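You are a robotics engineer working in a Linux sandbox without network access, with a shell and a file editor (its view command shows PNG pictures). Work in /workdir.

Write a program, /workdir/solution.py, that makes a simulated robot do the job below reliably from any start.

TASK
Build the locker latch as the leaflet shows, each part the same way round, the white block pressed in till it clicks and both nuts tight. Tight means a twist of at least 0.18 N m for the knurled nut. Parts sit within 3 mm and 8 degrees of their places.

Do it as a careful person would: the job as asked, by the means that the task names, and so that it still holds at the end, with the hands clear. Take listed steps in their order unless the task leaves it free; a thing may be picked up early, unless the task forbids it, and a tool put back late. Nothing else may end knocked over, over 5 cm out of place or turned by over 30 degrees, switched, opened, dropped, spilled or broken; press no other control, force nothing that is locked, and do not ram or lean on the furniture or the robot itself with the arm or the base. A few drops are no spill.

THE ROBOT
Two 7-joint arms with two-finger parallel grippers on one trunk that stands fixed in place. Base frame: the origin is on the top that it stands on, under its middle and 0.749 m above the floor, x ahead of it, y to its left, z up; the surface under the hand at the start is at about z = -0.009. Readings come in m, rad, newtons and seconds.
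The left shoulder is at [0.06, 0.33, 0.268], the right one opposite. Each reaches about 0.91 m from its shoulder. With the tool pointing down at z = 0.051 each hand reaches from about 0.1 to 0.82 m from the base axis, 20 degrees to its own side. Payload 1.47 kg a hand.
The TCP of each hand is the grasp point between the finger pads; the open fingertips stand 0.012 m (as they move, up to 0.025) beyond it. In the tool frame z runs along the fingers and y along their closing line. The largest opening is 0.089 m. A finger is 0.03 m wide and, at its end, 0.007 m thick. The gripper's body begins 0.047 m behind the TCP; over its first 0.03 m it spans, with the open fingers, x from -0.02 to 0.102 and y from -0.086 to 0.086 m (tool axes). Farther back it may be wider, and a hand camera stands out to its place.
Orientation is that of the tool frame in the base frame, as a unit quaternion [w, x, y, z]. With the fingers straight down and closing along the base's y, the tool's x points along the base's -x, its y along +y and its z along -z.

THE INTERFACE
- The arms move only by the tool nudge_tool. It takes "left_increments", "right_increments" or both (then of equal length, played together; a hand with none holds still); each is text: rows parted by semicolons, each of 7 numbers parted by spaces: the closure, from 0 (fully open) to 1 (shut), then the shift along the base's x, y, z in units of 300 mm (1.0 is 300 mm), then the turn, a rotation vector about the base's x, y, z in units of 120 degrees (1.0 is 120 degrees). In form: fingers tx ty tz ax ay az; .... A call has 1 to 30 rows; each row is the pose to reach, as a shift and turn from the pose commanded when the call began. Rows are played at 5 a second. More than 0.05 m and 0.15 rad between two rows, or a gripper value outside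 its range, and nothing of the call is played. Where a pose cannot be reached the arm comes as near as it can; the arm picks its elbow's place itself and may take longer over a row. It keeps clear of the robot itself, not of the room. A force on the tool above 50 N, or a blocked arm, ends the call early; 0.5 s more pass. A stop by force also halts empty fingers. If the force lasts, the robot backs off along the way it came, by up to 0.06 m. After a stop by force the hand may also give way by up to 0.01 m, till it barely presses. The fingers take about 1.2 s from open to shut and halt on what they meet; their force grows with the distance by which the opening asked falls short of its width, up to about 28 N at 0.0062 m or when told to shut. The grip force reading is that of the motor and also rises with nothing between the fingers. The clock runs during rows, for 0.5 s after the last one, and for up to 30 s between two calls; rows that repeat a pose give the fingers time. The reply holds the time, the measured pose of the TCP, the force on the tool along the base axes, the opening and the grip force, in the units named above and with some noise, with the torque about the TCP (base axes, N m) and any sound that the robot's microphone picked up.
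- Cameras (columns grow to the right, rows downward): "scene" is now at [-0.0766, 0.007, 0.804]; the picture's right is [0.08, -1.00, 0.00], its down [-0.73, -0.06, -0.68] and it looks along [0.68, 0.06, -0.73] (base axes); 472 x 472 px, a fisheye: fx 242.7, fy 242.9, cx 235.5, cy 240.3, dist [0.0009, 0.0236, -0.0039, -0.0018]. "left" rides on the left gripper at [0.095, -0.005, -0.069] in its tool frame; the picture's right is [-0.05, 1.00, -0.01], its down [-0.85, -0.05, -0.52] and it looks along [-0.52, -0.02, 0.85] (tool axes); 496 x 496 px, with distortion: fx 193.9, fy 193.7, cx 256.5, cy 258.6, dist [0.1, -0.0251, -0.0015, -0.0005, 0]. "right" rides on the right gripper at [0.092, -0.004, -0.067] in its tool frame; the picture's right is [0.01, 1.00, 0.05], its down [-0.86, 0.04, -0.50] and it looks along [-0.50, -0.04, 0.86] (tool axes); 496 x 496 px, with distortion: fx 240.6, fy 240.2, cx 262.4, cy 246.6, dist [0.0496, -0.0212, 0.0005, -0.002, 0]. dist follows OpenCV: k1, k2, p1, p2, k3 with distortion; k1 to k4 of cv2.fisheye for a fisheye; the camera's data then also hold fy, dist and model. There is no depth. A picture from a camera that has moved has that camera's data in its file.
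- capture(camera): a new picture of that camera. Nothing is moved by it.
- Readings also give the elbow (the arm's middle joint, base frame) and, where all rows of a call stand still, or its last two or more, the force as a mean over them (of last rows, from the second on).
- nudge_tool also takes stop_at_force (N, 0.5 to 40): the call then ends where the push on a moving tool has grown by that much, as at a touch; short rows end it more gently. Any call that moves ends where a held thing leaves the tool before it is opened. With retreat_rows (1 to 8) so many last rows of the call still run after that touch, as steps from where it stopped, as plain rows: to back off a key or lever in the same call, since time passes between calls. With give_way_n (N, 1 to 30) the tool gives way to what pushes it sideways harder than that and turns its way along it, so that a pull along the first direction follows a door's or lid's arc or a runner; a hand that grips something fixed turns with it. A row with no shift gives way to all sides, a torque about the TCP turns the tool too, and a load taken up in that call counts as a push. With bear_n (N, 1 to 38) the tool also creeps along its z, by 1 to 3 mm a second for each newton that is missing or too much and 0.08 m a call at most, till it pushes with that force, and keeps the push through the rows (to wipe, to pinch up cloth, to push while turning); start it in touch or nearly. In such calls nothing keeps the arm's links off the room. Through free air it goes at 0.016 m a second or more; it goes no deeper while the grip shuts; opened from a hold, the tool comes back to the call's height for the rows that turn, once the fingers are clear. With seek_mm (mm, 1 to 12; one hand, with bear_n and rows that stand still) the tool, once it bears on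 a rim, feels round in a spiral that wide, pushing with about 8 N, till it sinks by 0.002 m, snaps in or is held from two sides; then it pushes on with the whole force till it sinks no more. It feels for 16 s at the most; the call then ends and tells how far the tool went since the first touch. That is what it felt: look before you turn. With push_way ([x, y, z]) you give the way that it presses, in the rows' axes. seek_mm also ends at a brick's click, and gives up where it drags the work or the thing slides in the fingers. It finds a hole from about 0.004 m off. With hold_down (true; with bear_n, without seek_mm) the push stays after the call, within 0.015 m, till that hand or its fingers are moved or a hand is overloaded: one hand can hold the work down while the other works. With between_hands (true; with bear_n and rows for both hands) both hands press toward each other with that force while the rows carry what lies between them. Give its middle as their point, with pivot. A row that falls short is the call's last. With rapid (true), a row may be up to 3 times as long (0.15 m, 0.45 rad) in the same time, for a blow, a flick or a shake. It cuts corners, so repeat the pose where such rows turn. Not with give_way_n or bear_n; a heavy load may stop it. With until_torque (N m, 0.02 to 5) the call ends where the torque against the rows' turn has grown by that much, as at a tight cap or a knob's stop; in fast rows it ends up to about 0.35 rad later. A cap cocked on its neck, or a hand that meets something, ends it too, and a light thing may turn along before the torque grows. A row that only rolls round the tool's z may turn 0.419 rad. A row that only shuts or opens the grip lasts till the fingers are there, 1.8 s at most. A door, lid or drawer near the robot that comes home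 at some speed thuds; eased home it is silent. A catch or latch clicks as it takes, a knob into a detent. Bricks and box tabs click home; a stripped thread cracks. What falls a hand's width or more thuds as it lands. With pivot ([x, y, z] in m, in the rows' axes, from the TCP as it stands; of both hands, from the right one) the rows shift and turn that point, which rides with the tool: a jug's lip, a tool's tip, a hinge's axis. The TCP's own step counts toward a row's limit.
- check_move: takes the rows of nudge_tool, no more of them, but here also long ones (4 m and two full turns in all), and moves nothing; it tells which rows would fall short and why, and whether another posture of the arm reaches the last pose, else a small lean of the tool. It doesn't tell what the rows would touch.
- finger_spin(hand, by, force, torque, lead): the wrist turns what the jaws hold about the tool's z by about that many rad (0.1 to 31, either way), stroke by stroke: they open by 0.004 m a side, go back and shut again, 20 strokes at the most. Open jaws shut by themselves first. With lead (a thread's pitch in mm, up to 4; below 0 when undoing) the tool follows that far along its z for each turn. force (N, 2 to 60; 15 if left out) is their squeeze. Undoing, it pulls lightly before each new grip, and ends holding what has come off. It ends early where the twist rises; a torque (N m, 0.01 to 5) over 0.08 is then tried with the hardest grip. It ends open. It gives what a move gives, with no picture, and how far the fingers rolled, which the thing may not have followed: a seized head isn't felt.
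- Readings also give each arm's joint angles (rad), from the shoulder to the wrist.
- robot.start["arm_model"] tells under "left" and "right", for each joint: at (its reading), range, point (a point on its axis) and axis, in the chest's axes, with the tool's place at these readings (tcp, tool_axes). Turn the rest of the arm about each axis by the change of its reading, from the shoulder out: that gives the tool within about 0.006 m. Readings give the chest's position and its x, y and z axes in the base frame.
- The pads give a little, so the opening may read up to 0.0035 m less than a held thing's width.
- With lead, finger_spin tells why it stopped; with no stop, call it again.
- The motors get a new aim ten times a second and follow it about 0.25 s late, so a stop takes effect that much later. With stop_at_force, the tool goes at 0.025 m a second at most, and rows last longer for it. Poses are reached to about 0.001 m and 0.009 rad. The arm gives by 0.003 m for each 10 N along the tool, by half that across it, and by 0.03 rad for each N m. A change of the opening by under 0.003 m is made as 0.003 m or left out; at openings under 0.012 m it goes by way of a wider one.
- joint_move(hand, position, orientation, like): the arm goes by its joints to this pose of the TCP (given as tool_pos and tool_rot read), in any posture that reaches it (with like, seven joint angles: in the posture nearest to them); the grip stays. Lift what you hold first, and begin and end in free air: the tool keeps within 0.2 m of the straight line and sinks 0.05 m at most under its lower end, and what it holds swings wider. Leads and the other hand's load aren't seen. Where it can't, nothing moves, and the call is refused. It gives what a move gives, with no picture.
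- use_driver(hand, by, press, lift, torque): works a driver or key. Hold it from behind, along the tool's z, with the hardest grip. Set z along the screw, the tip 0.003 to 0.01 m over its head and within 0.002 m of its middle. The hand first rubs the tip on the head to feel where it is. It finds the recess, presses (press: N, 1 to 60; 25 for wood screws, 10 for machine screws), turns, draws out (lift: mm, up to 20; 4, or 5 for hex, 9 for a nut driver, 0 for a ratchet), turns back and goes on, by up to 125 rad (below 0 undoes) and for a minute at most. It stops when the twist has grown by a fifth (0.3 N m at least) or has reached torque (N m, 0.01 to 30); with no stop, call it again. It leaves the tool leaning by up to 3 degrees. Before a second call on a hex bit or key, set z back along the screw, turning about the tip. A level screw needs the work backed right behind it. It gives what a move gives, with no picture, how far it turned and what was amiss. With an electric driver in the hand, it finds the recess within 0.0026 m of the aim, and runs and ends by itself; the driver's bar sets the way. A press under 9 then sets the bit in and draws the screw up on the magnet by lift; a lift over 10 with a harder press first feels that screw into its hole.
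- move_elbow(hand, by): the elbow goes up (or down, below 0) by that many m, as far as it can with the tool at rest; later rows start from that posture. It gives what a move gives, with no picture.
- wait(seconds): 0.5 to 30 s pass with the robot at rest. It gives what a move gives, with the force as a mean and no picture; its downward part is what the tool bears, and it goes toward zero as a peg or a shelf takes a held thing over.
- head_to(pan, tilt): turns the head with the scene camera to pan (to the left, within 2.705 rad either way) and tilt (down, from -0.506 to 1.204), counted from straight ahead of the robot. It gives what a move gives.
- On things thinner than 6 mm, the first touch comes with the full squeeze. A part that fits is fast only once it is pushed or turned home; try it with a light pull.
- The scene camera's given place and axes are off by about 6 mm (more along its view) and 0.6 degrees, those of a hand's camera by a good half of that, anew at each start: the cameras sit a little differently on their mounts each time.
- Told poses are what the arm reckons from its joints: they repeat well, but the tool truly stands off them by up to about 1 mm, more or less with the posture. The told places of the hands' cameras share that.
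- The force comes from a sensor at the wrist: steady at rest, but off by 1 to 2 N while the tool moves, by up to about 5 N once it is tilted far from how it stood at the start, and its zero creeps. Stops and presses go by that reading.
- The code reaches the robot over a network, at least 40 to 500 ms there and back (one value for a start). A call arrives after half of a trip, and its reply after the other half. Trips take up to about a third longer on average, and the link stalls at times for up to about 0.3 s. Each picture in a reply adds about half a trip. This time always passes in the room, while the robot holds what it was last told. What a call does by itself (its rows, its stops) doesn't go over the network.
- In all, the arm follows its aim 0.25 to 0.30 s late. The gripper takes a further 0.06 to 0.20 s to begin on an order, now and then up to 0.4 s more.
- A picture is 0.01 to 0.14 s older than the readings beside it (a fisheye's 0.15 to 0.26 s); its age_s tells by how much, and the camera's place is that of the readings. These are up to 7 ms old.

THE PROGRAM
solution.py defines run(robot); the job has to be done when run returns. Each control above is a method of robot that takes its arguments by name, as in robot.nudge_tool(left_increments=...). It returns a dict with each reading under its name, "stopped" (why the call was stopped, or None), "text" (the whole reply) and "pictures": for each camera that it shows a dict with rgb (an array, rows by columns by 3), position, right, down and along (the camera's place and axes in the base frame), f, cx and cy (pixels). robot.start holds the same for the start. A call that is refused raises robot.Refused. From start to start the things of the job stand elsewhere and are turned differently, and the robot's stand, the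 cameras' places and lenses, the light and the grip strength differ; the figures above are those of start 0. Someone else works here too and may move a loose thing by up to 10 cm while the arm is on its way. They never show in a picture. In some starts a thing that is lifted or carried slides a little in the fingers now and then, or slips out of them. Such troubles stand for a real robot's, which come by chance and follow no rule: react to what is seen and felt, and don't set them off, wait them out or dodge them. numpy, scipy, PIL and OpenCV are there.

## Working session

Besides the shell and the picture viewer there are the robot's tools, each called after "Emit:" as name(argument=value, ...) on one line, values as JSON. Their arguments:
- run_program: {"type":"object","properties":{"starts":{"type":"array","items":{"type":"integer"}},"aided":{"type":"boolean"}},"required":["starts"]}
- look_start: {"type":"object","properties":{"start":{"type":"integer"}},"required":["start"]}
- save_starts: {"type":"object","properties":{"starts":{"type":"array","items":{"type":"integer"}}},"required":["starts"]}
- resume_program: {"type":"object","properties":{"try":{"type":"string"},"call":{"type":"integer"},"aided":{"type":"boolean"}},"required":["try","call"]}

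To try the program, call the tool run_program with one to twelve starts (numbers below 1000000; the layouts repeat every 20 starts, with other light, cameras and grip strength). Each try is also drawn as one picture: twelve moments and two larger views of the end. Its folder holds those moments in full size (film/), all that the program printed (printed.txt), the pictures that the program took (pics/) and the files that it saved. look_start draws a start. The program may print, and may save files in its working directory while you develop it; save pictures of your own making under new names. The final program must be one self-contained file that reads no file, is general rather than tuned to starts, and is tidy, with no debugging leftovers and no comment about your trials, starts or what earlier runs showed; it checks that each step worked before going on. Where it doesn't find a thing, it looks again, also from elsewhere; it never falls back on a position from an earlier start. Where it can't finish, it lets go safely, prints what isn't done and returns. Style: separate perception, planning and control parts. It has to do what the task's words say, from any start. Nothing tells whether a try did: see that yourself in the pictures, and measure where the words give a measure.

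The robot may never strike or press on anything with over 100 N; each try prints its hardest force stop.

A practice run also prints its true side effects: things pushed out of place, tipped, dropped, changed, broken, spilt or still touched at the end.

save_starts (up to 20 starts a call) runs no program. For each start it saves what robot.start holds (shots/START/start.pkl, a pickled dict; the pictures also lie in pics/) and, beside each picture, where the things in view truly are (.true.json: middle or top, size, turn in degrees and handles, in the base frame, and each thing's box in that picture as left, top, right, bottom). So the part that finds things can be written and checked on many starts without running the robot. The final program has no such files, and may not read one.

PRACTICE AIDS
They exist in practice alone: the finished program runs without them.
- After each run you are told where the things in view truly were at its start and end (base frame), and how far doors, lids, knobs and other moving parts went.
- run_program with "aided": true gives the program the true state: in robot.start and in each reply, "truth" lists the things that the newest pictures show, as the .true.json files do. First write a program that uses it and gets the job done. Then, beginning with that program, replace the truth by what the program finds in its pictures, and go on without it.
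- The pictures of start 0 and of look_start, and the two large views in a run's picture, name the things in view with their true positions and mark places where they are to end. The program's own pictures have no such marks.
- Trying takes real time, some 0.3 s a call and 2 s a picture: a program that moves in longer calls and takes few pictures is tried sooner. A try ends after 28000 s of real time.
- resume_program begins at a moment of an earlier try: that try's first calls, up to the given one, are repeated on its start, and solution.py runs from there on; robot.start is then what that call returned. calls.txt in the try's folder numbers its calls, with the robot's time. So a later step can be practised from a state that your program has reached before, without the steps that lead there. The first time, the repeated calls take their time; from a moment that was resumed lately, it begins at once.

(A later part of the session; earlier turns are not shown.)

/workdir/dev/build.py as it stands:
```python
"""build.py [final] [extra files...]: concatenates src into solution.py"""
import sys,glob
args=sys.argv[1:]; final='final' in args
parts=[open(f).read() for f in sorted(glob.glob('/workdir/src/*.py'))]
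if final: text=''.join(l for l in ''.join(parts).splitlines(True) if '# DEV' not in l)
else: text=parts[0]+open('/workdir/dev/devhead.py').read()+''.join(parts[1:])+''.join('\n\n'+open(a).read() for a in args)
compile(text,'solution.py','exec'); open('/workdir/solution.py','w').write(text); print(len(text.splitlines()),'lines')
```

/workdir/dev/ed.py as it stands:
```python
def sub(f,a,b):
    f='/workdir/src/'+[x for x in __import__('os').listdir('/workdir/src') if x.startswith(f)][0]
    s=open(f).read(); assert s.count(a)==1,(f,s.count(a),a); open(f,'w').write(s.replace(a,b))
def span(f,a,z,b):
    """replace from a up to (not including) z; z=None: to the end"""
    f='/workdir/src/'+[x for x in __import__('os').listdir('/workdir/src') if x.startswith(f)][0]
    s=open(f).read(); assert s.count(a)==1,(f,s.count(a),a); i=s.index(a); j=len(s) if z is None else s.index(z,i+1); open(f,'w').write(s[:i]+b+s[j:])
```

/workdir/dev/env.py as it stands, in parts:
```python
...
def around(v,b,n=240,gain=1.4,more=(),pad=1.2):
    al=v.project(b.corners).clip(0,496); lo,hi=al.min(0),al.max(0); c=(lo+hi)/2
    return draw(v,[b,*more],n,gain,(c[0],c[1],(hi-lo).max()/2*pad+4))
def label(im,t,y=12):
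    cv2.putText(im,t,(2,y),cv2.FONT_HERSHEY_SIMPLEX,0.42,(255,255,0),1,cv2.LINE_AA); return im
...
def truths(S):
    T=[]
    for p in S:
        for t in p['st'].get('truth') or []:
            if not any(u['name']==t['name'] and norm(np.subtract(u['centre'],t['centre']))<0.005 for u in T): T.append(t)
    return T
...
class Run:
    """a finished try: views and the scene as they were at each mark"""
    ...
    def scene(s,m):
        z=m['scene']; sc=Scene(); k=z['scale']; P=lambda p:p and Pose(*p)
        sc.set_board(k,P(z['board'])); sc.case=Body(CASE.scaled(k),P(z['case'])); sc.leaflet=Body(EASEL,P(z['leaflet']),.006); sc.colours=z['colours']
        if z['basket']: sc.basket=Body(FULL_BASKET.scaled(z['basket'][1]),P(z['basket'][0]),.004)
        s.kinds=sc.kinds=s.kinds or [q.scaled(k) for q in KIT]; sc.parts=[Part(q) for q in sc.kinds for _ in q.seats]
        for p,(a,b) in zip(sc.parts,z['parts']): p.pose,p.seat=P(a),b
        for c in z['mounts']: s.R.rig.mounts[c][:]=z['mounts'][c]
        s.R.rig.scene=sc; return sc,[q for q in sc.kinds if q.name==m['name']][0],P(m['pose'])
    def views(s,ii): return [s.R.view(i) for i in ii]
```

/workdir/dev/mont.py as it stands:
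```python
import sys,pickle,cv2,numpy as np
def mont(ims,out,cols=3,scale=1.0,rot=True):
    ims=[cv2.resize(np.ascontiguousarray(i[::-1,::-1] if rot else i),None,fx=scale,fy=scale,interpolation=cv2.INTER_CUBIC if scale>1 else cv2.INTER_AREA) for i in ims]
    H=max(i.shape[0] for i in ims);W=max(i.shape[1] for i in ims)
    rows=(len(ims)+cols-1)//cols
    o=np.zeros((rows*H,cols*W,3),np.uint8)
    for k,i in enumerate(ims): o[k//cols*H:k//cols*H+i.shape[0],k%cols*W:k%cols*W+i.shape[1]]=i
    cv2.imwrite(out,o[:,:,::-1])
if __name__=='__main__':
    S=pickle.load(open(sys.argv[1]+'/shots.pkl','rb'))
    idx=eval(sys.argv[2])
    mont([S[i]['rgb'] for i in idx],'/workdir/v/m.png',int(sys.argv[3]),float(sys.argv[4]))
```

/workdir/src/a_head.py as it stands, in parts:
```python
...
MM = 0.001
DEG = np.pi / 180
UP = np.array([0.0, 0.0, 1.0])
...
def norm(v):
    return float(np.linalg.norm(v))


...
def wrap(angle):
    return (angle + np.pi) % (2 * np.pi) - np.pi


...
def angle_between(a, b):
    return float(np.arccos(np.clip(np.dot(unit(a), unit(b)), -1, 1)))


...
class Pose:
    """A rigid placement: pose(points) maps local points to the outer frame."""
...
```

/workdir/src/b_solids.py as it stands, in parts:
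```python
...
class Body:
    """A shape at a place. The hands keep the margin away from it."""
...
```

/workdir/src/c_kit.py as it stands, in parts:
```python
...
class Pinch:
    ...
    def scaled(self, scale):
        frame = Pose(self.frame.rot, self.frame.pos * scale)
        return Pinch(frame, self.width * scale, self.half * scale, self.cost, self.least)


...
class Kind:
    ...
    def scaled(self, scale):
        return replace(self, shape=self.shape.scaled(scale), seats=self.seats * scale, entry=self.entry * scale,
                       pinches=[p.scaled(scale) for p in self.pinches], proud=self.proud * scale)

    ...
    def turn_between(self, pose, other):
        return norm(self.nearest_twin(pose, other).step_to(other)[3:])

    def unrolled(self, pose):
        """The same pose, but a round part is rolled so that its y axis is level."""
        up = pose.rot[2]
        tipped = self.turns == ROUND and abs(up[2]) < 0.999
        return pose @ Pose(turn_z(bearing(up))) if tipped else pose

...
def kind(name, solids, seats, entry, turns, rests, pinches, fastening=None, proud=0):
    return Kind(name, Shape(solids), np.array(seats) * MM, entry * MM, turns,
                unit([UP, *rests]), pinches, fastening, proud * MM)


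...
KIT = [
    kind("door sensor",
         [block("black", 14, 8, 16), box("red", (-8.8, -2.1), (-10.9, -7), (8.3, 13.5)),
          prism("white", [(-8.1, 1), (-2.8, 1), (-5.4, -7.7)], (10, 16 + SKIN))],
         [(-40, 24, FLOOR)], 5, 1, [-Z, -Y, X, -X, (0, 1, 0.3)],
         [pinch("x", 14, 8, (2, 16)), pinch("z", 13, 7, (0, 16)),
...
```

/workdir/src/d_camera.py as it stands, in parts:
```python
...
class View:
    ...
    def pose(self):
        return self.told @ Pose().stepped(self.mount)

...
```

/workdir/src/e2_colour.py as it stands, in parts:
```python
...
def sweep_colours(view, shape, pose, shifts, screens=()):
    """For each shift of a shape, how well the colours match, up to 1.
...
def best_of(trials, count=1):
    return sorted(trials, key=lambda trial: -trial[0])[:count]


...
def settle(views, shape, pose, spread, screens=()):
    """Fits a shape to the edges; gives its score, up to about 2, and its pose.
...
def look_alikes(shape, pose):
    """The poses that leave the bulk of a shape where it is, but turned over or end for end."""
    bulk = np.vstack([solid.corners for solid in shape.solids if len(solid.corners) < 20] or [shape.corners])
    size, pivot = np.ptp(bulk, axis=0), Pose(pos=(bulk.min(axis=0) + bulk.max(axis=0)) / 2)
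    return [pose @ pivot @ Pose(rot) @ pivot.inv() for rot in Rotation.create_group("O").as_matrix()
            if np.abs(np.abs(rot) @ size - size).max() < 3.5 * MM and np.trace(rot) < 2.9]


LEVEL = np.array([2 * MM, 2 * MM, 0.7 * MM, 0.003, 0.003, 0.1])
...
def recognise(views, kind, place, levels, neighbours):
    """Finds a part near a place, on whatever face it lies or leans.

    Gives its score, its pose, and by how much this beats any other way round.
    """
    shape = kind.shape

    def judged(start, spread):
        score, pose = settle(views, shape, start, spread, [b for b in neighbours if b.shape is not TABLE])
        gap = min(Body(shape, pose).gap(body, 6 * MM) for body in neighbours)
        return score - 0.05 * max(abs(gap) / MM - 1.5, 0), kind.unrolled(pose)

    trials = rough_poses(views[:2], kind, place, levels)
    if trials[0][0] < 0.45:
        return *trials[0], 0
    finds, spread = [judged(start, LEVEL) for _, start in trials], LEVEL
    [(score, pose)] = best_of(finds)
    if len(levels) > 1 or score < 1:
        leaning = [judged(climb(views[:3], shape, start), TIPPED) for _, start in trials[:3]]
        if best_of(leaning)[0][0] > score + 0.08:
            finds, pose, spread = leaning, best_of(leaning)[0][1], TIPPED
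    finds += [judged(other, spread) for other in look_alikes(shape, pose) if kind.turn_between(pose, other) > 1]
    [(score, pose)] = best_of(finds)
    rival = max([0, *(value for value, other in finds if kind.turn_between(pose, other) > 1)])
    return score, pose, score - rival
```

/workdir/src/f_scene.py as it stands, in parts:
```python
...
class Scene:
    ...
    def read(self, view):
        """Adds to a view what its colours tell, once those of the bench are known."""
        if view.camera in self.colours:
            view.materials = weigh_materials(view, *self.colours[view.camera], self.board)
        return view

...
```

```bash
cd /workdir && export OMP_NUM_THREADS=1 OPENBLAS_NUM_THREADS=1; cat > dev/t_way.py <<'E'
"""inspections against the truth"""
exec(open('/workdir/dev/env.py').read())
K={q.name:q.scaled(.96) for q in KIT}; tilts={}
for d in sorted(sum((glob.glob('/workdir/runs/%03d_*'%int(a)) for a in sys.argv[1:]),[])):
    r=Run(d); first=set()
    for m in r.M:
        if m['what']!='inspect' or m['values'][0]<.6: continue
        k=K[m['name']]; p=Pose(*m['pose']); c=p(k.shape.middle); T=[t for t in truths([r.S[i] for i in m['shots']][::-1]) if t['name']==k.name]
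        if not T: continue
        t=min(T,key=lambda t:norm(c-t['centre'])); tilt=angle_between(p.rot[:,2],UP)/DEG; dy=abs(wrap((p.yaw-t['yaw']*DEG)*min(k.turns,2)))/DEG if k.turns<5 and abs(p.rot[2,0])<.7 else 0
        if k.name in('spacer','knurled nut'): tilt=min(tilt,180-tilt); t['tilt']=min(t['tilt'],180-t['tilt'])
        if k.name not in first: tilts.setdefault(k.name,Counter())[int(round(t['tilt']/30)*30)]+=1; first.add(k.name)
        bad=abs(tilt-t['tilt'])>10 or dy>20
        if bad or m['values'][1]<.06: print(d[14:],m['call'],k.name,'WRONG' if bad else '','%.2f %.3f'%m['values'],len(m['shots']),'tilt %.0f/%d dy %.0f'%(tilt,t['tilt'],dy),p.rot[2].round(1))
for n in tilts: print(n,dict(tilts[n]))
E
python3 dev/t_way.py 20 22 23 24
```

```text
020_start0 382 door ejector  1.44 0.049 3 tilt 0/0 dy 1 [-0. -0.  1.]
020_start12 250 terminal block WRONG 0.60 0.044 3 tilt 0/90 dy 75 [-0. -0.  1.]
020_start13 197 terminal block  1.33 0.019 3 tilt 90/90 dy 1 [ 0.  1. -0.]
020_start3 109 door sensor WRONG 0.62 0.002 3 tilt 73/0 dy 0 [-0.   1.   0.3]
020_start4 297 door ejector  1.53 0.052 3 tilt 0/0 dy 0 [ 0. -0.  1.]
020_start7 230 terminal block  1.29 0.004 3 tilt 90/90 dy 1 [ 0.  1. -0.]
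020_start7 364 door ejector WRONG 1.42 0.004 3 tilt 180/0 dy 180 [ 0.  0. -1.]
020_start7 382 door ejector  1.43 0.027 6 tilt 0/0 dy 0 [-0. -0.  1.]
020_start7 409 door ejector  1.52 0.040 3 tilt 0/0 dy 0 [-0.  0.  1.]
020_start7 427 door ejector  1.49 0.046 6 tilt 0/0 dy 0 [-0. -0.  1.]
020_start7 452 door ejector WRONG 1.41 0.006 3 tilt 180/0 dy 180 [-0.  0. -1.]
020_start7 491 door ejector WRONG 1.38 0.008 3 tilt 180/0 dy 180 [ 0.  0. -1.]
020_start7 529 door ejector WRONG 1.40 0.004 3 tilt 180/0 dy 180 [ 0.  0. -1.]
020_start7 542 door ejector  1.45 0.047 6 tilt 0/0 dy 0 [-0. -0.  1.]
020_start7 567 door ejector  1.42 0.022 3 tilt 0/0 dy 0 [-0. -0.  1.]
020_start8 497 door ejector  1.40 0.055 3 tilt 0/0 dy 0 [-0.  0.  1.]
022_start309 1205 door ejector  1.32 0.060 3 tilt 0/0 dy 1 [-0.  0.  1.]
022_start315 280 door ejector  1.37 0.049 3 tilt 0/0 dy 0 [-0. -0.  1.]
023_start325 330 door ejector  1.45 0.048 3 tilt 0/0 dy 0 [-0. -0.  1.]
023_start325 972 knurled nut WRONG 0.87 0.348 3 tilt 0/36 dy 0 [-0. -0.  1.]
024_start410 293 door ejector  1.45 0.050 3 tilt 0/0 dy 0 [-0. -0.  1.]
024_start414 627 latch claw  1.51 0.040 3 tilt 0/0 dy 0 [-0.  0.  1.]
door sensor {0: 28}
relay circuit {0: 27, 30: 1}
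terminal block {90: 28}
door ejector {0: 24, 90: 2}
solenoid {0: 22, 30: 1}
brass bush {0: 22, 90: 1}
latch pawl {0: 22, 30: 1}
latch claw {0: 23}
spacer {0: 23}
latch cover {0: 21}
knurled nut {0: 19}
```

```bash
cd /workdir && export OMP_NUM_THREADS=1 OPENBLAS_NUM_THREADS=1; cat > dev/t_flip.py <<'E'
"""signed lead of the true way up over the turned-over one"""
exec(open('/workdir/dev/env.py').read())
name=sys.argv[1]; ims=[]
for d in sorted(sum((glob.glob('/workdir/runs/%03d_*'%int(a)) for a in sys.argv[2:]),[])):
    r=Run(d); out=[]
    for m in r.M:
        if m['what']!='inspect' or m['values'][0]<.9 or name not in m['name'] or len(m['shots'])>3 or len(out)>3: continue
        sc,k,p=r.scene(m); V=r.views(m['shots']); t=[t for t in truths([r.S[i] for i in m['shots']][::-1]) if t['name']==k.name][0]
        if 5<t['tilt']<85: continue
        a,pa=settle(V,k.shape,p,LEVEL); b,pb=best_of(settle(V,k.shape,o,LEVEL) for o in look_alikes(k.shape,p) if k.turn_between(p,o)>1)[0]
        if t['tilt']<5 and p.rot[2,2]<0: a,b,pa,pb=b,a,pb,pa
        col=lambda p:np.mean([sweep_colours(v,k.shape,p,np.zeros((1,3))) for v in V]); out.append('%s%.2f(c%.2f)'%('s' if t['tilt']>5 else '',a-b,col(pa)-col(pb)))
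        if a-b<.05 and len(ims)<12 and len(out)<3: ims+=[label(around(v,Body(k.shape,q),220,1.3),d[14:]) for v in V for q in (pa,pb)]
    if out: print(d[14:],*out,end='; ')
if ims: mont(ims,'/workdir/v/a.png',6,1,False)
E
python3 dev/t_flip.py ejector 20 22 23 24
```

```text
020_start0 0.08(c0.03) 0.07(c0.03) 0.05(c0.01); 020_start13 0.08(c0.02); 020_start3 0.10(c0.06); 020_start4 0.10(c0.05) 0.06(c0.02) 0.15(c0.11) 0.13(c0.09); 020_start7 0.00(c-0.02) 0.03(c0.00) 0.00(c-0.01) -0.01(c-0.02); 020_start8 0.05(c0.07); 022_start309 0.06(c-0.00) 0.06(c0.00) 0.06(c0.01) 0.12(c0.04); 022_start315 0.03(c-0.00); 023_start320 0.09(c0.03); 023_start321 s0.25(c0.22) s0.21(c0.17) 0.12(c0.04); 023_start323 0.11(c0.07); 023_start324 0.12(c0.06); 023_start325 0.11(c0.07) 0.03(c-0.00); 023_start326 0.12(c0.07); 023_start327 0.11(c0.07) 0.06(c0.01); 023_start332 0.09(c0.05) 0.09(c0.03); 023_start333 0.08(c0.02); 024_start402 0.15(c0.08); 024_start408 0.09(c0.03); 024_start409 0.04(c0.01); 024_start410 0.04(c0.02); 024_start411 0.10(c0.03); 024_start414 s0.37(c0.32) s0.17(c0.10) 0.11(c0.05); 024_start416 0.12(c0.06) 0.10(c0.05); 024_start417 0.12(c0.07); 024_start419 0.10(c0.05); 
```

View /workdir/v/a.png

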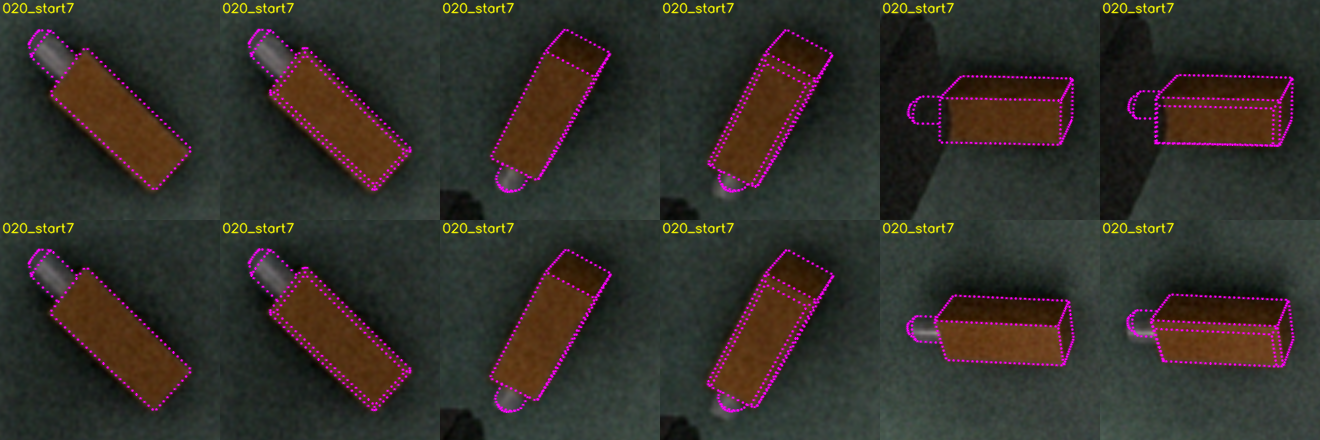

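```bash
cd /workdir && python3 - <<'E'
exec(open('/workdir/dev/ed.py').read())
sub('e2','''    Gives its score, its pose, and by how much this beats any other way round.
''','''    Gives its score, its pose, and by how much this beats any other way round.
    A pose loses by floating or by cutting into a neighbour, and gains a little by being upright.
''')
sub('e2','return score - 0.05 * max(abs(gap) / MM - 1.5, 0), kind.unrolled(pose)','return score - 0.05 * max(abs(gap) / MM - 1.5, 0) + 0.02 * pose.rot[2, 2], kind.unrolled(pose)')
E
python3 dev/build.py final && python3 dev/lint.py; python3 dev/build.py
```

```text
2682 lines
undefined set()
unused ['run', '__call__', '__matmul__']
attrs {'self.__dict__'}
long []
2752 lines
```

Emit:
run_program(starts=[418,420,421,423,425,427,428,435,437], aided=true)

```text
start 418: the program ran to its end; ended at 1987 s after 1129 calls; force stops 0; side effects: none; picture: runs/027_start418/film.png
truly, at the start (base frame, m): brass bush middle [0.261, 0.392, 0.015], turned -22.0 degrees; brass bush middle [0.25, 0.444, 0.015], turned -125.0 degrees; latch claw middle [0.455, 0.225, 0.012], turned -100.0 degrees; latch pawl middle [0.462, 0.472, 0.012], turned -131.0 degrees; solenoid middle [0.336, 0.274, 0.016], turned -84.0 degrees; door sensor middle [0.334, 0.453, 0.014], turned -178.0 degrees; door ejector middle [0.192, 0.298, 0.003], turned 22.0 degrees; relay circuit middle [0.415, 0.388, 0.015], turned -180.0 degrees; spacer middle [0.315, -0.004, 0.017], turned -120.0 degrees; latch cover middle [0.367, -0.121, 0.025], turned 92.0 degrees; terminal block middle [0.304, -0.242, 0.013], turned -152.0 degrees; knurled nut middle [0.168, -0.256, 0.004], turned -20.0 degrees; knurled nut middle [0.273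, -0.173, 0.014], turned 87.0 degrees; leaflet middle [0.601, 0.092, 0.127], turned -94.0 degrees; red t-shirt middle [0.445, 0.615, 0.031], its own corners (two of the hem, then the upper outer ends) [[0.379, 0.628, 0.0], [0.439, 0.616, 0.0], [0.47, 0.522, 0.003], [0.395, 0.683, 0.0]], the middle of its top edge [0.545, 0.581, 0.0], 19% lying open; latch kit board middle [0.338, 0.115, 0.004], turned -96.0 degrees
truly, at the end (base frame, m): brass bush middle [0.305, 0.12, 0.019], turned -32.0 degrees; latch claw middle [0.282, 0.16, 0.019], turned -95.0 degrees; latch pawl middle [0.299, 0.111, 0.019], turned -97.0 degrees; solenoid middle [0.302, 0.065, 0.02], turned -96.0 degrees; door sensor middle [0.331, 0.154, 0.018], turned -96.0 degrees; door ejector middle [0.262, 0.101, 0.018], turned -96.0 degrees; relay circuit middle [0.342, 0.099, 0.019], turned -95.0 degrees; spacer middle [0.254, 0.05, 0.021], turned 14.0 degrees; latch cover middle [0.305, 0.117, 0.043], turned 84.0 degrees; terminal block middle [0.337, 0.051, 0.019], turned -96.0 degrees; knurled nut middle [0.254, 0.05, 0.043], turned -86.0 degrees; red t-shirt middle [0.445, 0.615, 0.031], its own corners (two of the hem, then the upper outer ends) [[0.379, 0.628, 0.0], [0.439, 0.616, 0.0], [0.47, 0.522, 0.003], [0.395, 0.683, 0.0]], the middle of its top edge [0.545, 0.581, 0.0], 19% lying open; returns basket middle [0.453, 0.606, 0.026], turned -96.0 degrees
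The latch is built.

start 420: the program ran to its end; ended at 1798 s after 912 calls; force stops 1, the hardest at 50 N; side effects: none; picture: runs/027_start420/film.png
truly, at the start (base frame, m): brass bush middle [0.204, 0.284, 0.0], turned 74.0 degrees; brass bush middle [0.285, 0.428, 0.011], turned -47.0 degrees; latch claw middle [0.1, 0.043, -0.003], turned 131.0 degrees; latch pawl middle [0.403, 0.462, 0.008], turned 176.0 degrees; solenoid middle [0.475, 0.337, 0.012], turned 82.0 degrees; door sensor middle [0.497, 0.277, 0.01], turned -97.0 degrees; door ejector middle [0.212, 0.345, -0.002], turned 89.0 degrees; relay circuit middle [0.525, 0.452, 0.011], turned -5.0 degrees; spacer middle [0.227, 0.027, 0.013], turned 116.0 degrees; latch cover middle [0.346, -0.104, 0.02], turned 79.0 degrees; knurled nut middle [0.114, -0.09, -0.002], turned 55.0 degrees; knurled nut middle [0.235, -0.143, 0.009], turned 81.0 degrees; leaflet middle [0.602, 0.055, 0.123], turned -103.0 degrees; latch kit board middle [0.34, 0.117, 0.0], turned -103.0 degrees; latch case middle [0.307, 0.125, 0.022], turned -103.0 degrees; red t-shirt middle [0.512, 0.599, 0.027], its own corners (two of the hem, then the upper outer ends) [[0.448, 0.621, -0.004], [0.506, 0.6, -0.004], [0.525, 0.503, -0.002], [0.471, 0.673, -0.005]], the middle of its top edge [0.606, 0.552, -0.004], 19% lying open
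truly, at the end (base frame, m): brass bush middle [0.289, 0.165, 0.015], turned -102.0 degrees; latch claw middle [0.291, 0.17, 0.015], turned -100.0 degrees; latch pawl middle [0.302, 0.119, 0.015], turned -103.0 degrees; solenoid middle [0.297, 0.073, 0.016], turned -104.0 degrees; door sensor middle [0.338, 0.157, 0.014], turned -104.0 degrees; door ejector middle [0.262, 0.115, 0.014], turned -104.0 degrees; relay circuit middle [0.341, 0.101, 0.015], turned -104.0 degrees; spacer middle [0.367, 0.186, 0.017], turned 116.0 degrees; latch cover middle [0.307, 0.126, 0.038], turned 76.0 degrees; terminal block middle [0.33, 0.055, 0.015], turned 76.0 degrees; knurled nut middle [0.248, 0.065, 0.039], turned 10.0 degrees; knurled nut middle [0.367, 0.185, 0.039], turned 64.0 degrees; red t-shirt middle [0.512, 0.599, 0.027], its own corners (two of the hem, then the upper outer ends) [[0.448, 0.621, -0.004], [0.506, 0.6, -0.004], [0.525, 0.503, -0.002], [0.471, 0.673, -0.005]], the middle of its top edge [0.606, 0.552, -0.004], 19% lying open; returns basket middle [0.519, 0.589, 0.021], turned -103.0 degrees
Trying the door ejector again: it isn't where it was.
The latch is built.

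start 421: the program ran to its end; ended at 1925 s after 950 calls; force stops 1, the hardest at 50 N; side effects: none; picture: runs/027_start421/film.png
truly, at the start (base frame, m): brass bush middle [0.292, 0.378, 0.012], turned 119.0 degrees; latch claw middle [0.323, 0.446, 0.008], turned 110.0 degrees; latch pawl middle [0.496, 0.267, 0.008], turned -13.0 degrees; solenoid middle [0.529, 0.407, 0.012], turned 50.0 degrees; door sensor middle [0.472, 0.197, 0.01], turned 47.0 degrees; door ejector middle [0.233, 0.336, -0.003], turned 163.0 degrees; relay circuit middle [0.332, 0.313, 0.012], turned 12.0 degrees; spacer middle [0.399, 0.007, 0.013], turned 170.0 degrees; latch cover middle [0.387, -0.13, 0.02], turned 69.0 degrees; terminal block middle [0.311, 0.248, 0.009], turned -177.0 degrees; knurled nut middle [0.255, -0.121, 0.01], turned 173.0 degrees; leaflet middle [0.617, 0.023, 0.124], turned -95.0 degrees; red t-shirt middle [0.485, 0.6, 0.028], its own corners (two of the hem, then the upper outer ends) [[0.419, 0.616, -0.004], [0.479, 0.601, -0.003], [0.508, 0.508, 0.001], [0.437, 0.669, -0.004]], the middle of its top edge [0.584, 0.563, -0.003], 18% lying open; returns basket middle [0.493, 0.591, 0.022], turned -98.0 degrees; latch kit board middle [0.362, 0.104, 0.001], turned -98.0 degrees; latch case middle [0.33, 0.108, 0.022], turned -98.0 degrees
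truly, at the end (base frame, m): brass bush middle [0.308, 0.146, 0.015], turned 69.0 degrees; latch claw middle [0.309, 0.15, 0.015], turned -96.0 degrees; latch pawl middle [0.324, 0.103, 0.015], turned -100.0 degrees; solenoid middle [0.325, 0.057, 0.016], turned -97.0 degrees; door sensor middle [0.356, 0.143, 0.014], turned -97.0 degrees; door ejector middle [0.287, 0.093, 0.014], turned -98.0 degrees; relay circuit middle [0.365, 0.088, 0.015], turned -98.0 degrees; spacer middle [0.382, 0.174, 0.017], turned 175.0 degrees; latch cover middle [0.329, 0.108, 0.038], turned 82.0 degrees; terminal block middle [0.359, 0.042, 0.015], turned -98.0 degrees; knurled nut middle [0.277, 0.043, 0.039], turned 50.0 degrees; knurled nut middle [0.382, 0.174, 0.039], turned 147.0 degrees; red t-shirt middle [0.485, 0.6, 0.028], its own corners (two of the hem, then the upper outer ends) [[0.419, 0.616, -0.004], [0.479, 0.601, -0.003], [0.508, 0.508, 0.001], [0.437, 0.669, -0.004]], the middle of its top edge [0.584, 0.563, -0.003], 18% lying open; returns basket middle [0.493, 0.591, 0.022], turned -98.0 degrees
Trying the door sensor again: it slipped out of the fingers.
The latch is built.

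start 423: the program ran to its end; ended at 1879 s after 1045 calls; force stops 0; side effects: none; picture: runs/027_start423/film.png
truly, at the start (base frame, m): brass bush middle [0.289, 0.123, 0.011], turned -39.0 degrees; latch claw middle [0.366, 0.137, 0.008], turned -115.0 degrees; latch pawl middle [0.373, 0.312, 0.008], turned 48.0 degrees; solenoid middle [0.497, 0.272, 0.012], turned 28.0 degrees; door sensor middle [0.521, 0.171, 0.01], turned -131.0 degrees; door ejector middle [0.293, 0.309, 0.01], turned -16.0 degrees; relay circuit middle [0.503, 0.334, 0.011], turned 127.0 degrees; spacer middle [0.319, -0.382, 0.002], turned 119.0 degrees; latch cover middle [0.382, -0.218, 0.021], turned -8.0 degrees; terminal block middle [0.124, -0.107, -0.003], turned 40.0 degrees; knurled nut middle [0.202, -0.344, 0.01], turned 89.0 degrees; knurled nut middle [0.289, -0.304, 0.01], turned 71.0 degrees; leaflet middle [0.639, 0.002, 0.123], turned -99.0 degrees; latch kit board middle [0.37, 0.003, 0.0], turned -97.0 degrees; latch case middle [0.337, 0.008, 0.022], turned -97.0 degrees; red t-shirt middle [0.492, 0.5, 0.027], its own corners (two of the hem, then the upper outer ends) [[0.426, 0.515, -0.004], [0.486, 0.501, -0.004], [0.514, 0.406, -0.002], [0.444, 0.569, -0.004]], the middle of its top edge [0.591, 0.463, -0.004], 19% lying open
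truly, at the end (base frame, m): latch claw middle [0.315, 0.051, 0.015], turned -96.0 degrees; latch pawl middle [0.332, 0.002, 0.015], turned -98.0 degrees; solenoid middle [0.332, -0.046, 0.016], turned -98.0 degrees; door sensor middle [0.363, 0.043, 0.014], turned -98.0 degrees; door ejector middle [0.293, -0.008, 0.014], turned -98.0 degrees; relay circuit middle [0.373, -0.013, 0.015], turned -98.0 degrees; spacer middle [0.283, -0.059, 0.017], turned -174.0 degrees; spacer middle [0.39, 0.074, 0.017], turned -136.0 degrees; latch cover middle [0.336, 0.009, 0.039], turned 82.0 degrees; terminal block middle [0.366, -0.06, 0.015], turned -97.0 degrees; knurled nut middle [0.283, -0.059, 0.039], turned 164.0 degrees; knurled nut middle [0.39, 0.075, 0.039], turned 130.0 degrees; red t-shirt middle [0.492, 0.5, 0.027], its own corners (two of the hem, then the upper outer ends) [[0.426, 0.515, -0.004], [0.486, 0.501, -0.004], [0.514, 0.406, -0.002], [0.444, 0.569, -0.004]], the middle of its top edge [0.591, 0.463, -0.004], 19% lying open
Trying the relay circuit again: it slipped out of the fingers.
Trying the terminal block again: it slipped out of the fingers.
The latch is built.

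start 425: the program ran to its end; ended at 2290 s after 1311 calls; force stops 0; side effects: none; picture: runs/027_start425/film.png
truly, at the start (base frame, m): brass bush middle [0.306, 0.486, 0.016], turned -78.0 degrees; brass bush middle [0.291, 0.435, 0.016], turned -11.0 degrees; latch claw middle [0.46, 0.269, 0.013], turned 119.0 degrees; latch pawl middle [0.399, 0.337, 0.013], turned 116.0 degrees; solenoid middle [0.362, 0.265, 0.016], turned 53.0 degrees; door sensor middle [0.369, 0.461, 0.015], turned 18.0 degrees; door ejector middle [0.191, 0.366, 0.003], turned -75.0 degrees; relay circuit middle [0.496, 0.39, 0.016], turned -126.0 degrees; latch cover middle [0.353, -0.112, 0.025], turned 82.0 degrees; terminal block middle [0.151, -0.223, 0.013], turned -160.0 degrees; knurled nut middle [0.113, -0.199, 0.007], turned -13.0 degrees; knurled nut middle [0.231, -0.176, 0.014], turned -2.0 degrees; leaflet middle [0.596, 0.04, 0.128], turned -105.0 degrees; latch case middle [0.308, 0.115, 0.026], turned -103.0 degrees; latch kit board middle [0.341, 0.107, 0.005], turned -103.0 degrees; red t-shirt middle [0.512, 0.589, 0.033], its own corners (two of the hem, then the upper outer ends) [[0.448, 0.611, 0.001], [0.506, 0.591, 0.002], [0.525, 0.494, 0.004], [0.471, 0.663, 0.001]], the middle of its top edge [0.606, 0.543, 0.002], 19% lying open
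truly, at the end (base frame, m): brass bush middle [0.291, 0.154, 0.02], turned -76.0 degrees; brass bush middle [0.31, 0.117, 0.02], turned -12.0 degrees; latch claw middle [0.292, 0.159, 0.02], turned -104.0 degrees; latch pawl middle [0.303, 0.109, 0.019], turned -102.0 degrees; solenoid middle [0.299, 0.063, 0.02], turned -103.0 degrees; door sensor middle [0.338, 0.147, 0.018], turned -103.0 degrees; door ejector middle [0.265, 0.103, 0.018], turned -103.0 degrees; relay circuit middle [0.343, 0.092, 0.02], turned -103.0 degrees; spacer middle [0.368, 0.174, 0.022], turned -151.0 degrees; spacer middle [0.25, 0.055, 0.022], turned -166.0 degrees; latch cover middle [0.309, 0.114, 0.043], turned 77.0 degrees; terminal block middle [0.332, 0.045, 0.02], turned 77.0 degrees; knurled nut middle [0.442, 0.102, 0.019], turned -89.0 degrees; knurled nut middle [0.368, 0.175, 0.043], turned -4.0 degrees; red t-shirt middle [0.512, 0.589, 0.033], its own corners (two of the hem, then the upper outer ends) [[0.448, 0.611, 0.001], [0.506, 0.591, 0.002], [0.525, 0.494, 0.004], [0.471, 0.663, 0.001]], the middle of its top edge [0.606, 0.543, 0.002], 19% lying open; returns basket middle [0.519, 0.579, 0.03], turned -103.0 degrees
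Trying the door sensor again: it isn't where it was.
Stopped: no knurled nut is to be found. Not done: knurled nut.

start 427: the program ran to its end; ended at 1902 s after 912 calls; force stops 0; side effects: none; picture: runs/027_start427/film.png
truly, at the start (base frame, m): brass bush middle [0.179, 0.205, 0.003], turned -45.0 degrees; brass bush middle [0.238, 0.284, 0.014], turned 63.0 degrees; latch claw middle [0.412, 0.204, 0.011], turned -4.0 degrees; latch pawl middle [0.305, 0.292, 0.011], turned -99.0 degrees; solenoid middle [0.446, 0.12, 0.015], turned -168.0 degrees; door sensor middle [0.342, 0.349, 0.013], turned -40.0 degrees; door ejector middle [0.127, 0.214, 0.001], turned -122.0 degrees; relay circuit middle [0.417, 0.319, 0.014], turned 125.0 degrees; spacer middle [0.49, -0.183, 0.016], turned -14.0 degrees; spacer middle [0.232, -0.4, 0.0], turned -176.0 degrees; latch cover middle [0.404, -0.21, 0.023], turned 89.0 degrees; terminal block middle [0.335, 0.145, 0.011], turned -68.0 degrees; knurled nut middle [0.238, -0.197, 0.012], turned 108.0 degrees; knurled nut middle [0.299, -0.326, 0.012], turned 65.0 degrees; leaflet middle [0.604, 0.073, 0.126], turned -86.0 degrees; latch case middle [0.311, -0.008, 0.025], turned -87.0 degrees
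truly, at the end (base frame, m): brass bush middle [0.283, 0.026, 0.018], turned -11.0 degrees; latch claw middle [0.283, 0.031, 0.018], turned -89.0 degrees; latch pawl middle [0.307, -0.014, 0.018], turned -87.0 degrees; solenoid middle [0.316, -0.06, 0.019], turned -88.0 degrees; door sensor middle [0.331, 0.031, 0.017], turned -87.0 degrees; door ejector middle [0.271, -0.03, 0.017], turned -88.0 degrees; relay circuit middle [0.35, -0.021, 0.018], turned -87.0 degrees; spacer middle [0.351, 0.067, 0.02], turned -12.0 degrees; spacer middle [0.271, -0.082, 0.02], turned 9.0 degrees; latch cover middle [0.31, -0.007, 0.041], turned 93.0 degrees; terminal block middle [0.352, -0.068, 0.018], turned -87.0 degrees; knurled nut middle [0.351, 0.067, 0.042], turned 12.0 degrees; knurled nut middle [0.271, -0.082, 0.042], turned -107.0 degrees; red t-shirt middle [0.371, 0.505, 0.03], its own corners (two of the hem, then the upper outer ends) [[0.304, 0.507, -0.001], [0.365, 0.504, -0.001], [0.411, 0.417, 0.003], [0.311, 0.563, -0.001]], the middle of its top edge [0.475, 0.487, -0.001], 18% lying open; returns basket middle [0.381, 0.497, 0.025], turned -87.0 degrees
The latch is built.

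start 428: the program ran to its end; ended at 1777 s after 929 calls; force stops 0; side effects: none; picture: runs/027_start428/film.png
truly, at the start (base frame, m): brass bush middle [0.21, 0.08, 0.017], turned -57.0 degrees; latch claw middle [0.414, 0.083, 0.014], turned 151.0 degrees; latch pawl middle [0.204, -0.061, 0.014], turned 50.0 degrees; solenoid middle [0.355, 0.23, 0.018], turned 47.0 degrees; door sensor middle [0.354, 0.176, 0.016], turned 142.0 degrees; door ejector middle [0.166, 0.179, 0.016], turned -169.0 degrees; relay circuit middle [0.251, 0.131, 0.017], turned -97.0 degrees; spacer middle [0.349, -0.401, 0.019], turned 57.0 degrees; spacer middle [0.234, -0.292, 0.008], turned -32.0 degrees; latch cover middle [0.453, -0.314, 0.026], turned 108.0 degrees; terminal block middle [0.286, -0.399, 0.014], turned -147.0 degrees; knurled nut middle [0.47, -0.473, 0.015], turned 65.0 degrees; knurled nut middle [0.386, -0.436, 0.015], turned -175.0 degrees; leaflet middle [0.617, -0.08, 0.129], turned -79.0 degrees; latch kit board middle [0.359, -0.128, 0.006], turned -77.0 degrees; latch case middle [0.326, -0.135, 0.028], turned -77.0 degrees
truly, at the end (base frame, m): brass bush middle [0.292, -0.106, 0.021], turned -105.0 degrees; brass bush middle [0.326, -0.132, 0.021], turned 166.0 degrees; latch claw middle [0.291, -0.101, 0.021], turned -76.0 degrees; latch pawl middle [0.323, -0.142, 0.021], turned -77.0 degrees; solenoid middle [0.34, -0.187, 0.022], turned -78.0 degrees; door sensor middle [0.339, -0.093, 0.02], turned -77.0 degrees; door ejector middle [0.291, -0.164, 0.02], turned -77.0 degrees; relay circuit middle [0.368, -0.142, 0.021], turned -78.0 degrees; spacer middle [0.354, -0.054, 0.023], turned -27.0 degrees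; latch cover middle [0.327, -0.134, 0.045], turned 102.0 degrees; terminal block middle [0.378, -0.188, 0.021], turned -77.0 degrees; red t-shirt middle [0.302, 0.381, 0.034], its own corners (two of the hem, then the upper outer ends) [[0.235, 0.372, 0.002], [0.296, 0.379, 0.003], [0.356, 0.301, 0.006], [0.233, 0.429, 0.002]], the middle of its top edge [0.407, 0.38, 0.002], 18% lying open; returns basket middle [0.313, 0.375, 0.031], turned -77.0 degrees
Trying the relay circuit again: it slipped out of the fingers.
Trying the latch claw again: it slipped out of the fingers.
The latch is built.

start 435: the program ran to its end; ended at 1880 s after 1108 calls; force stops 0; side effects: none; picture: runs/027_start435/film.png
truly, at the start (base frame, m): brass bush middle [0.187, 0.288, 0.016], turned 128.0 degrees; latch claw middle [0.405, 0.181, 0.012], turned 57.0 degrees; latch pawl middle [0.42, 0.268, 0.012], turned -1.0 degrees; solenoid middle [0.234, 0.205, 0.016], turned 71.0 degrees; door sensor middle [0.264, 0.276, 0.014], turned -22.0 degrees; door ejector middle [0.21, 0.157, 0.014], turned -151.0 degrees; relay circuit middle [0.39, 0.361, 0.016], turned 54.0 degrees; spacer middle [0.28, -0.317, 0.018], turned -147.0 degrees; latch cover middle [0.392, -0.263, 0.025], turned 82.0 degrees; terminal block middle [0.406, -0.086, 0.013], turned -170.0 degrees; knurled nut middle [0.161, -0.148, 0.002], turned 62.0 degrees; knurled nut middle [0.288, -0.247, 0.014], turned 133.0 degrees; leaflet middle [0.597, -0.007, 0.127], turned -85.0 degrees; latch case middle [0.297, -0.011, 0.027], turned -85.0 degrees; latch kit board middle [0.332, -0.008, 0.004], turned -85.0 degrees; red t-shirt middle [0.347, 0.503, 0.031], its own corners (two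 of the hem, then the upper outer ends) [[0.279, 0.504, 0.0], [0.341, 0.502, 0.0], [0.389, 0.416, 0.001], [0.286, 0.56, -0.001]], the middle of its top edge [0.451, 0.487, 0.0], 19% lying open
truly, at the end (base frame, m): latch claw middle [0.266, 0.029, 0.019], turned -84.0 degrees; solenoid middle [0.304, -0.065, 0.02], turned -86.0 degrees; door ejector middle [0.256, -0.035, 0.018], turned -86.0 degrees; relay circuit middle [0.338, -0.023, 0.02], turned -86.0 degrees; spacer middle [0.257, -0.09, 0.022], turned -156.0 degrees; latch cover middle [0.297, -0.011, 0.044], turned 94.0 degrees; knurled nut middle [0.283, -0.147, 0.019], turned 78.0 degrees; red t-shirt middle [0.347, 0.503, 0.031], its own corners (two of the hem, then the upper outer ends) [[0.279, 0.504, 0.0], [0.341, 0.502, 0.0], [0.389, 0.416, 0.001], [0.286, 0.56, -0.001]], the middle of its top edge [0.451, 0.487, 0.0], 19% lying open; returns basket middle [0.357, 0.495, 0.028], turned -85.0 degrees
Trying the knurled nut again: it slipped out of the fingers.
Stopped: no knurled nut is to be found. Not done: knurled nut.

start 437: the program ran to its end; ended at 1748 s after 1023 calls; force stops 0; side effects: none; picture: runs/027_start437/film.png
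truly, at the start (base frame, m): brass bush middle [0.307, 0.298, 0.014], turned 25.0 degrees; brass bush middle [0.28, 0.41, 0.014], turned -126.0 degrees; latch claw middle [0.44, 0.321, 0.01], turned 76.0 degrees; latch pawl middle [0.444, 0.246, 0.01], turned 156.0 degrees; solenoid middle [0.505, 0.412, 0.014], turned -92.0 degrees; door sensor middle [0.367, 0.366, 0.012], turned 87.0 degrees; door ejector middle [0.261, 0.332, 0.012], turned 2.0 degrees; relay circuit middle [0.365, 0.439, 0.014], turned 125.0 degrees; spacer middle [0.408, -0.172, 0.016], turned 28.0 degrees; latch cover middle [0.335, -0.121, 0.023], turned 81.0 degrees; knurled nut middle [0.167, -0.045, 0.012], turned -79.0 degrees; knurled nut middle [0.227, -0.125, 0.012], turned 172.0 degrees; leaflet middle [0.608, 0.05, 0.126], turned -104.0 degrees; red t-shirt middle [0.52, 0.595, 0.03], its own corners (two of the hem, then the upper outer ends) [[0.456, 0.617, -0.001], [0.514, 0.596, -0.001], [0.532, 0.499, -0.001], [0.479, 0.668, -0.002]], the middle of its top edge [0.614, 0.548, -0.001], 19% lying open; returns basket middle [0.526, 0.584, 0.025], turned -104.0 degrees; latch kit board middle [0.346, 0.114, 0.003], turned -104.0 degrees
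truly, at the end (base frame, m): brass bush middle [0.314, 0.123, 0.017], turned 37.0 degrees; brass bush middle [0.296, 0.161, 0.017], turned 173.0 degrees; latch claw middle [0.297, 0.165, 0.017], turned -105.0 degrees; latch pawl middle [0.308, 0.116, 0.017], turned -107.0 degrees; solenoid middle [0.303, 0.07, 0.018], turned -104.0 degrees; door sensor middle [0.344, 0.153, 0.016], turned -104.0 degrees; door ejector middle [0.269, 0.111, 0.016], turned -104.0 degrees; relay circuit middle [0.347, 0.097, 0.017], turned -104.0 degrees; spacer middle [0.373, 0.18, 0.019], turned 89.0 degrees; latch cover middle [0.314, 0.121, 0.041], turned 76.0 degrees; terminal block middle [0.335, 0.051, 0.018], turned -104.0 degrees; knurled nut middle [0.254, 0.062, 0.041], turned 74.0 degrees; knurled nut middle [0.373, 0.181, 0.041], turned 151.0 degrees; red t-shirt middle [0.52, 0.595, 0.03], its own corners (two of the hem, then the upper outer ends) [[0.456, 0.617, -0.001], [0.514, 0.596, -0.001], [0.532, 0.499, -0.001], [0.479, 0.668, -0.002]], the middle of its top edge [0.614, 0.548, -0.001], 19% lying open
Trying the terminal block again: it isn't where it was.
Trying the solenoid again: it slipped out of the fingers.
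Trying the latch cover again: it slipped out of the fingers.
The latch is built.
```

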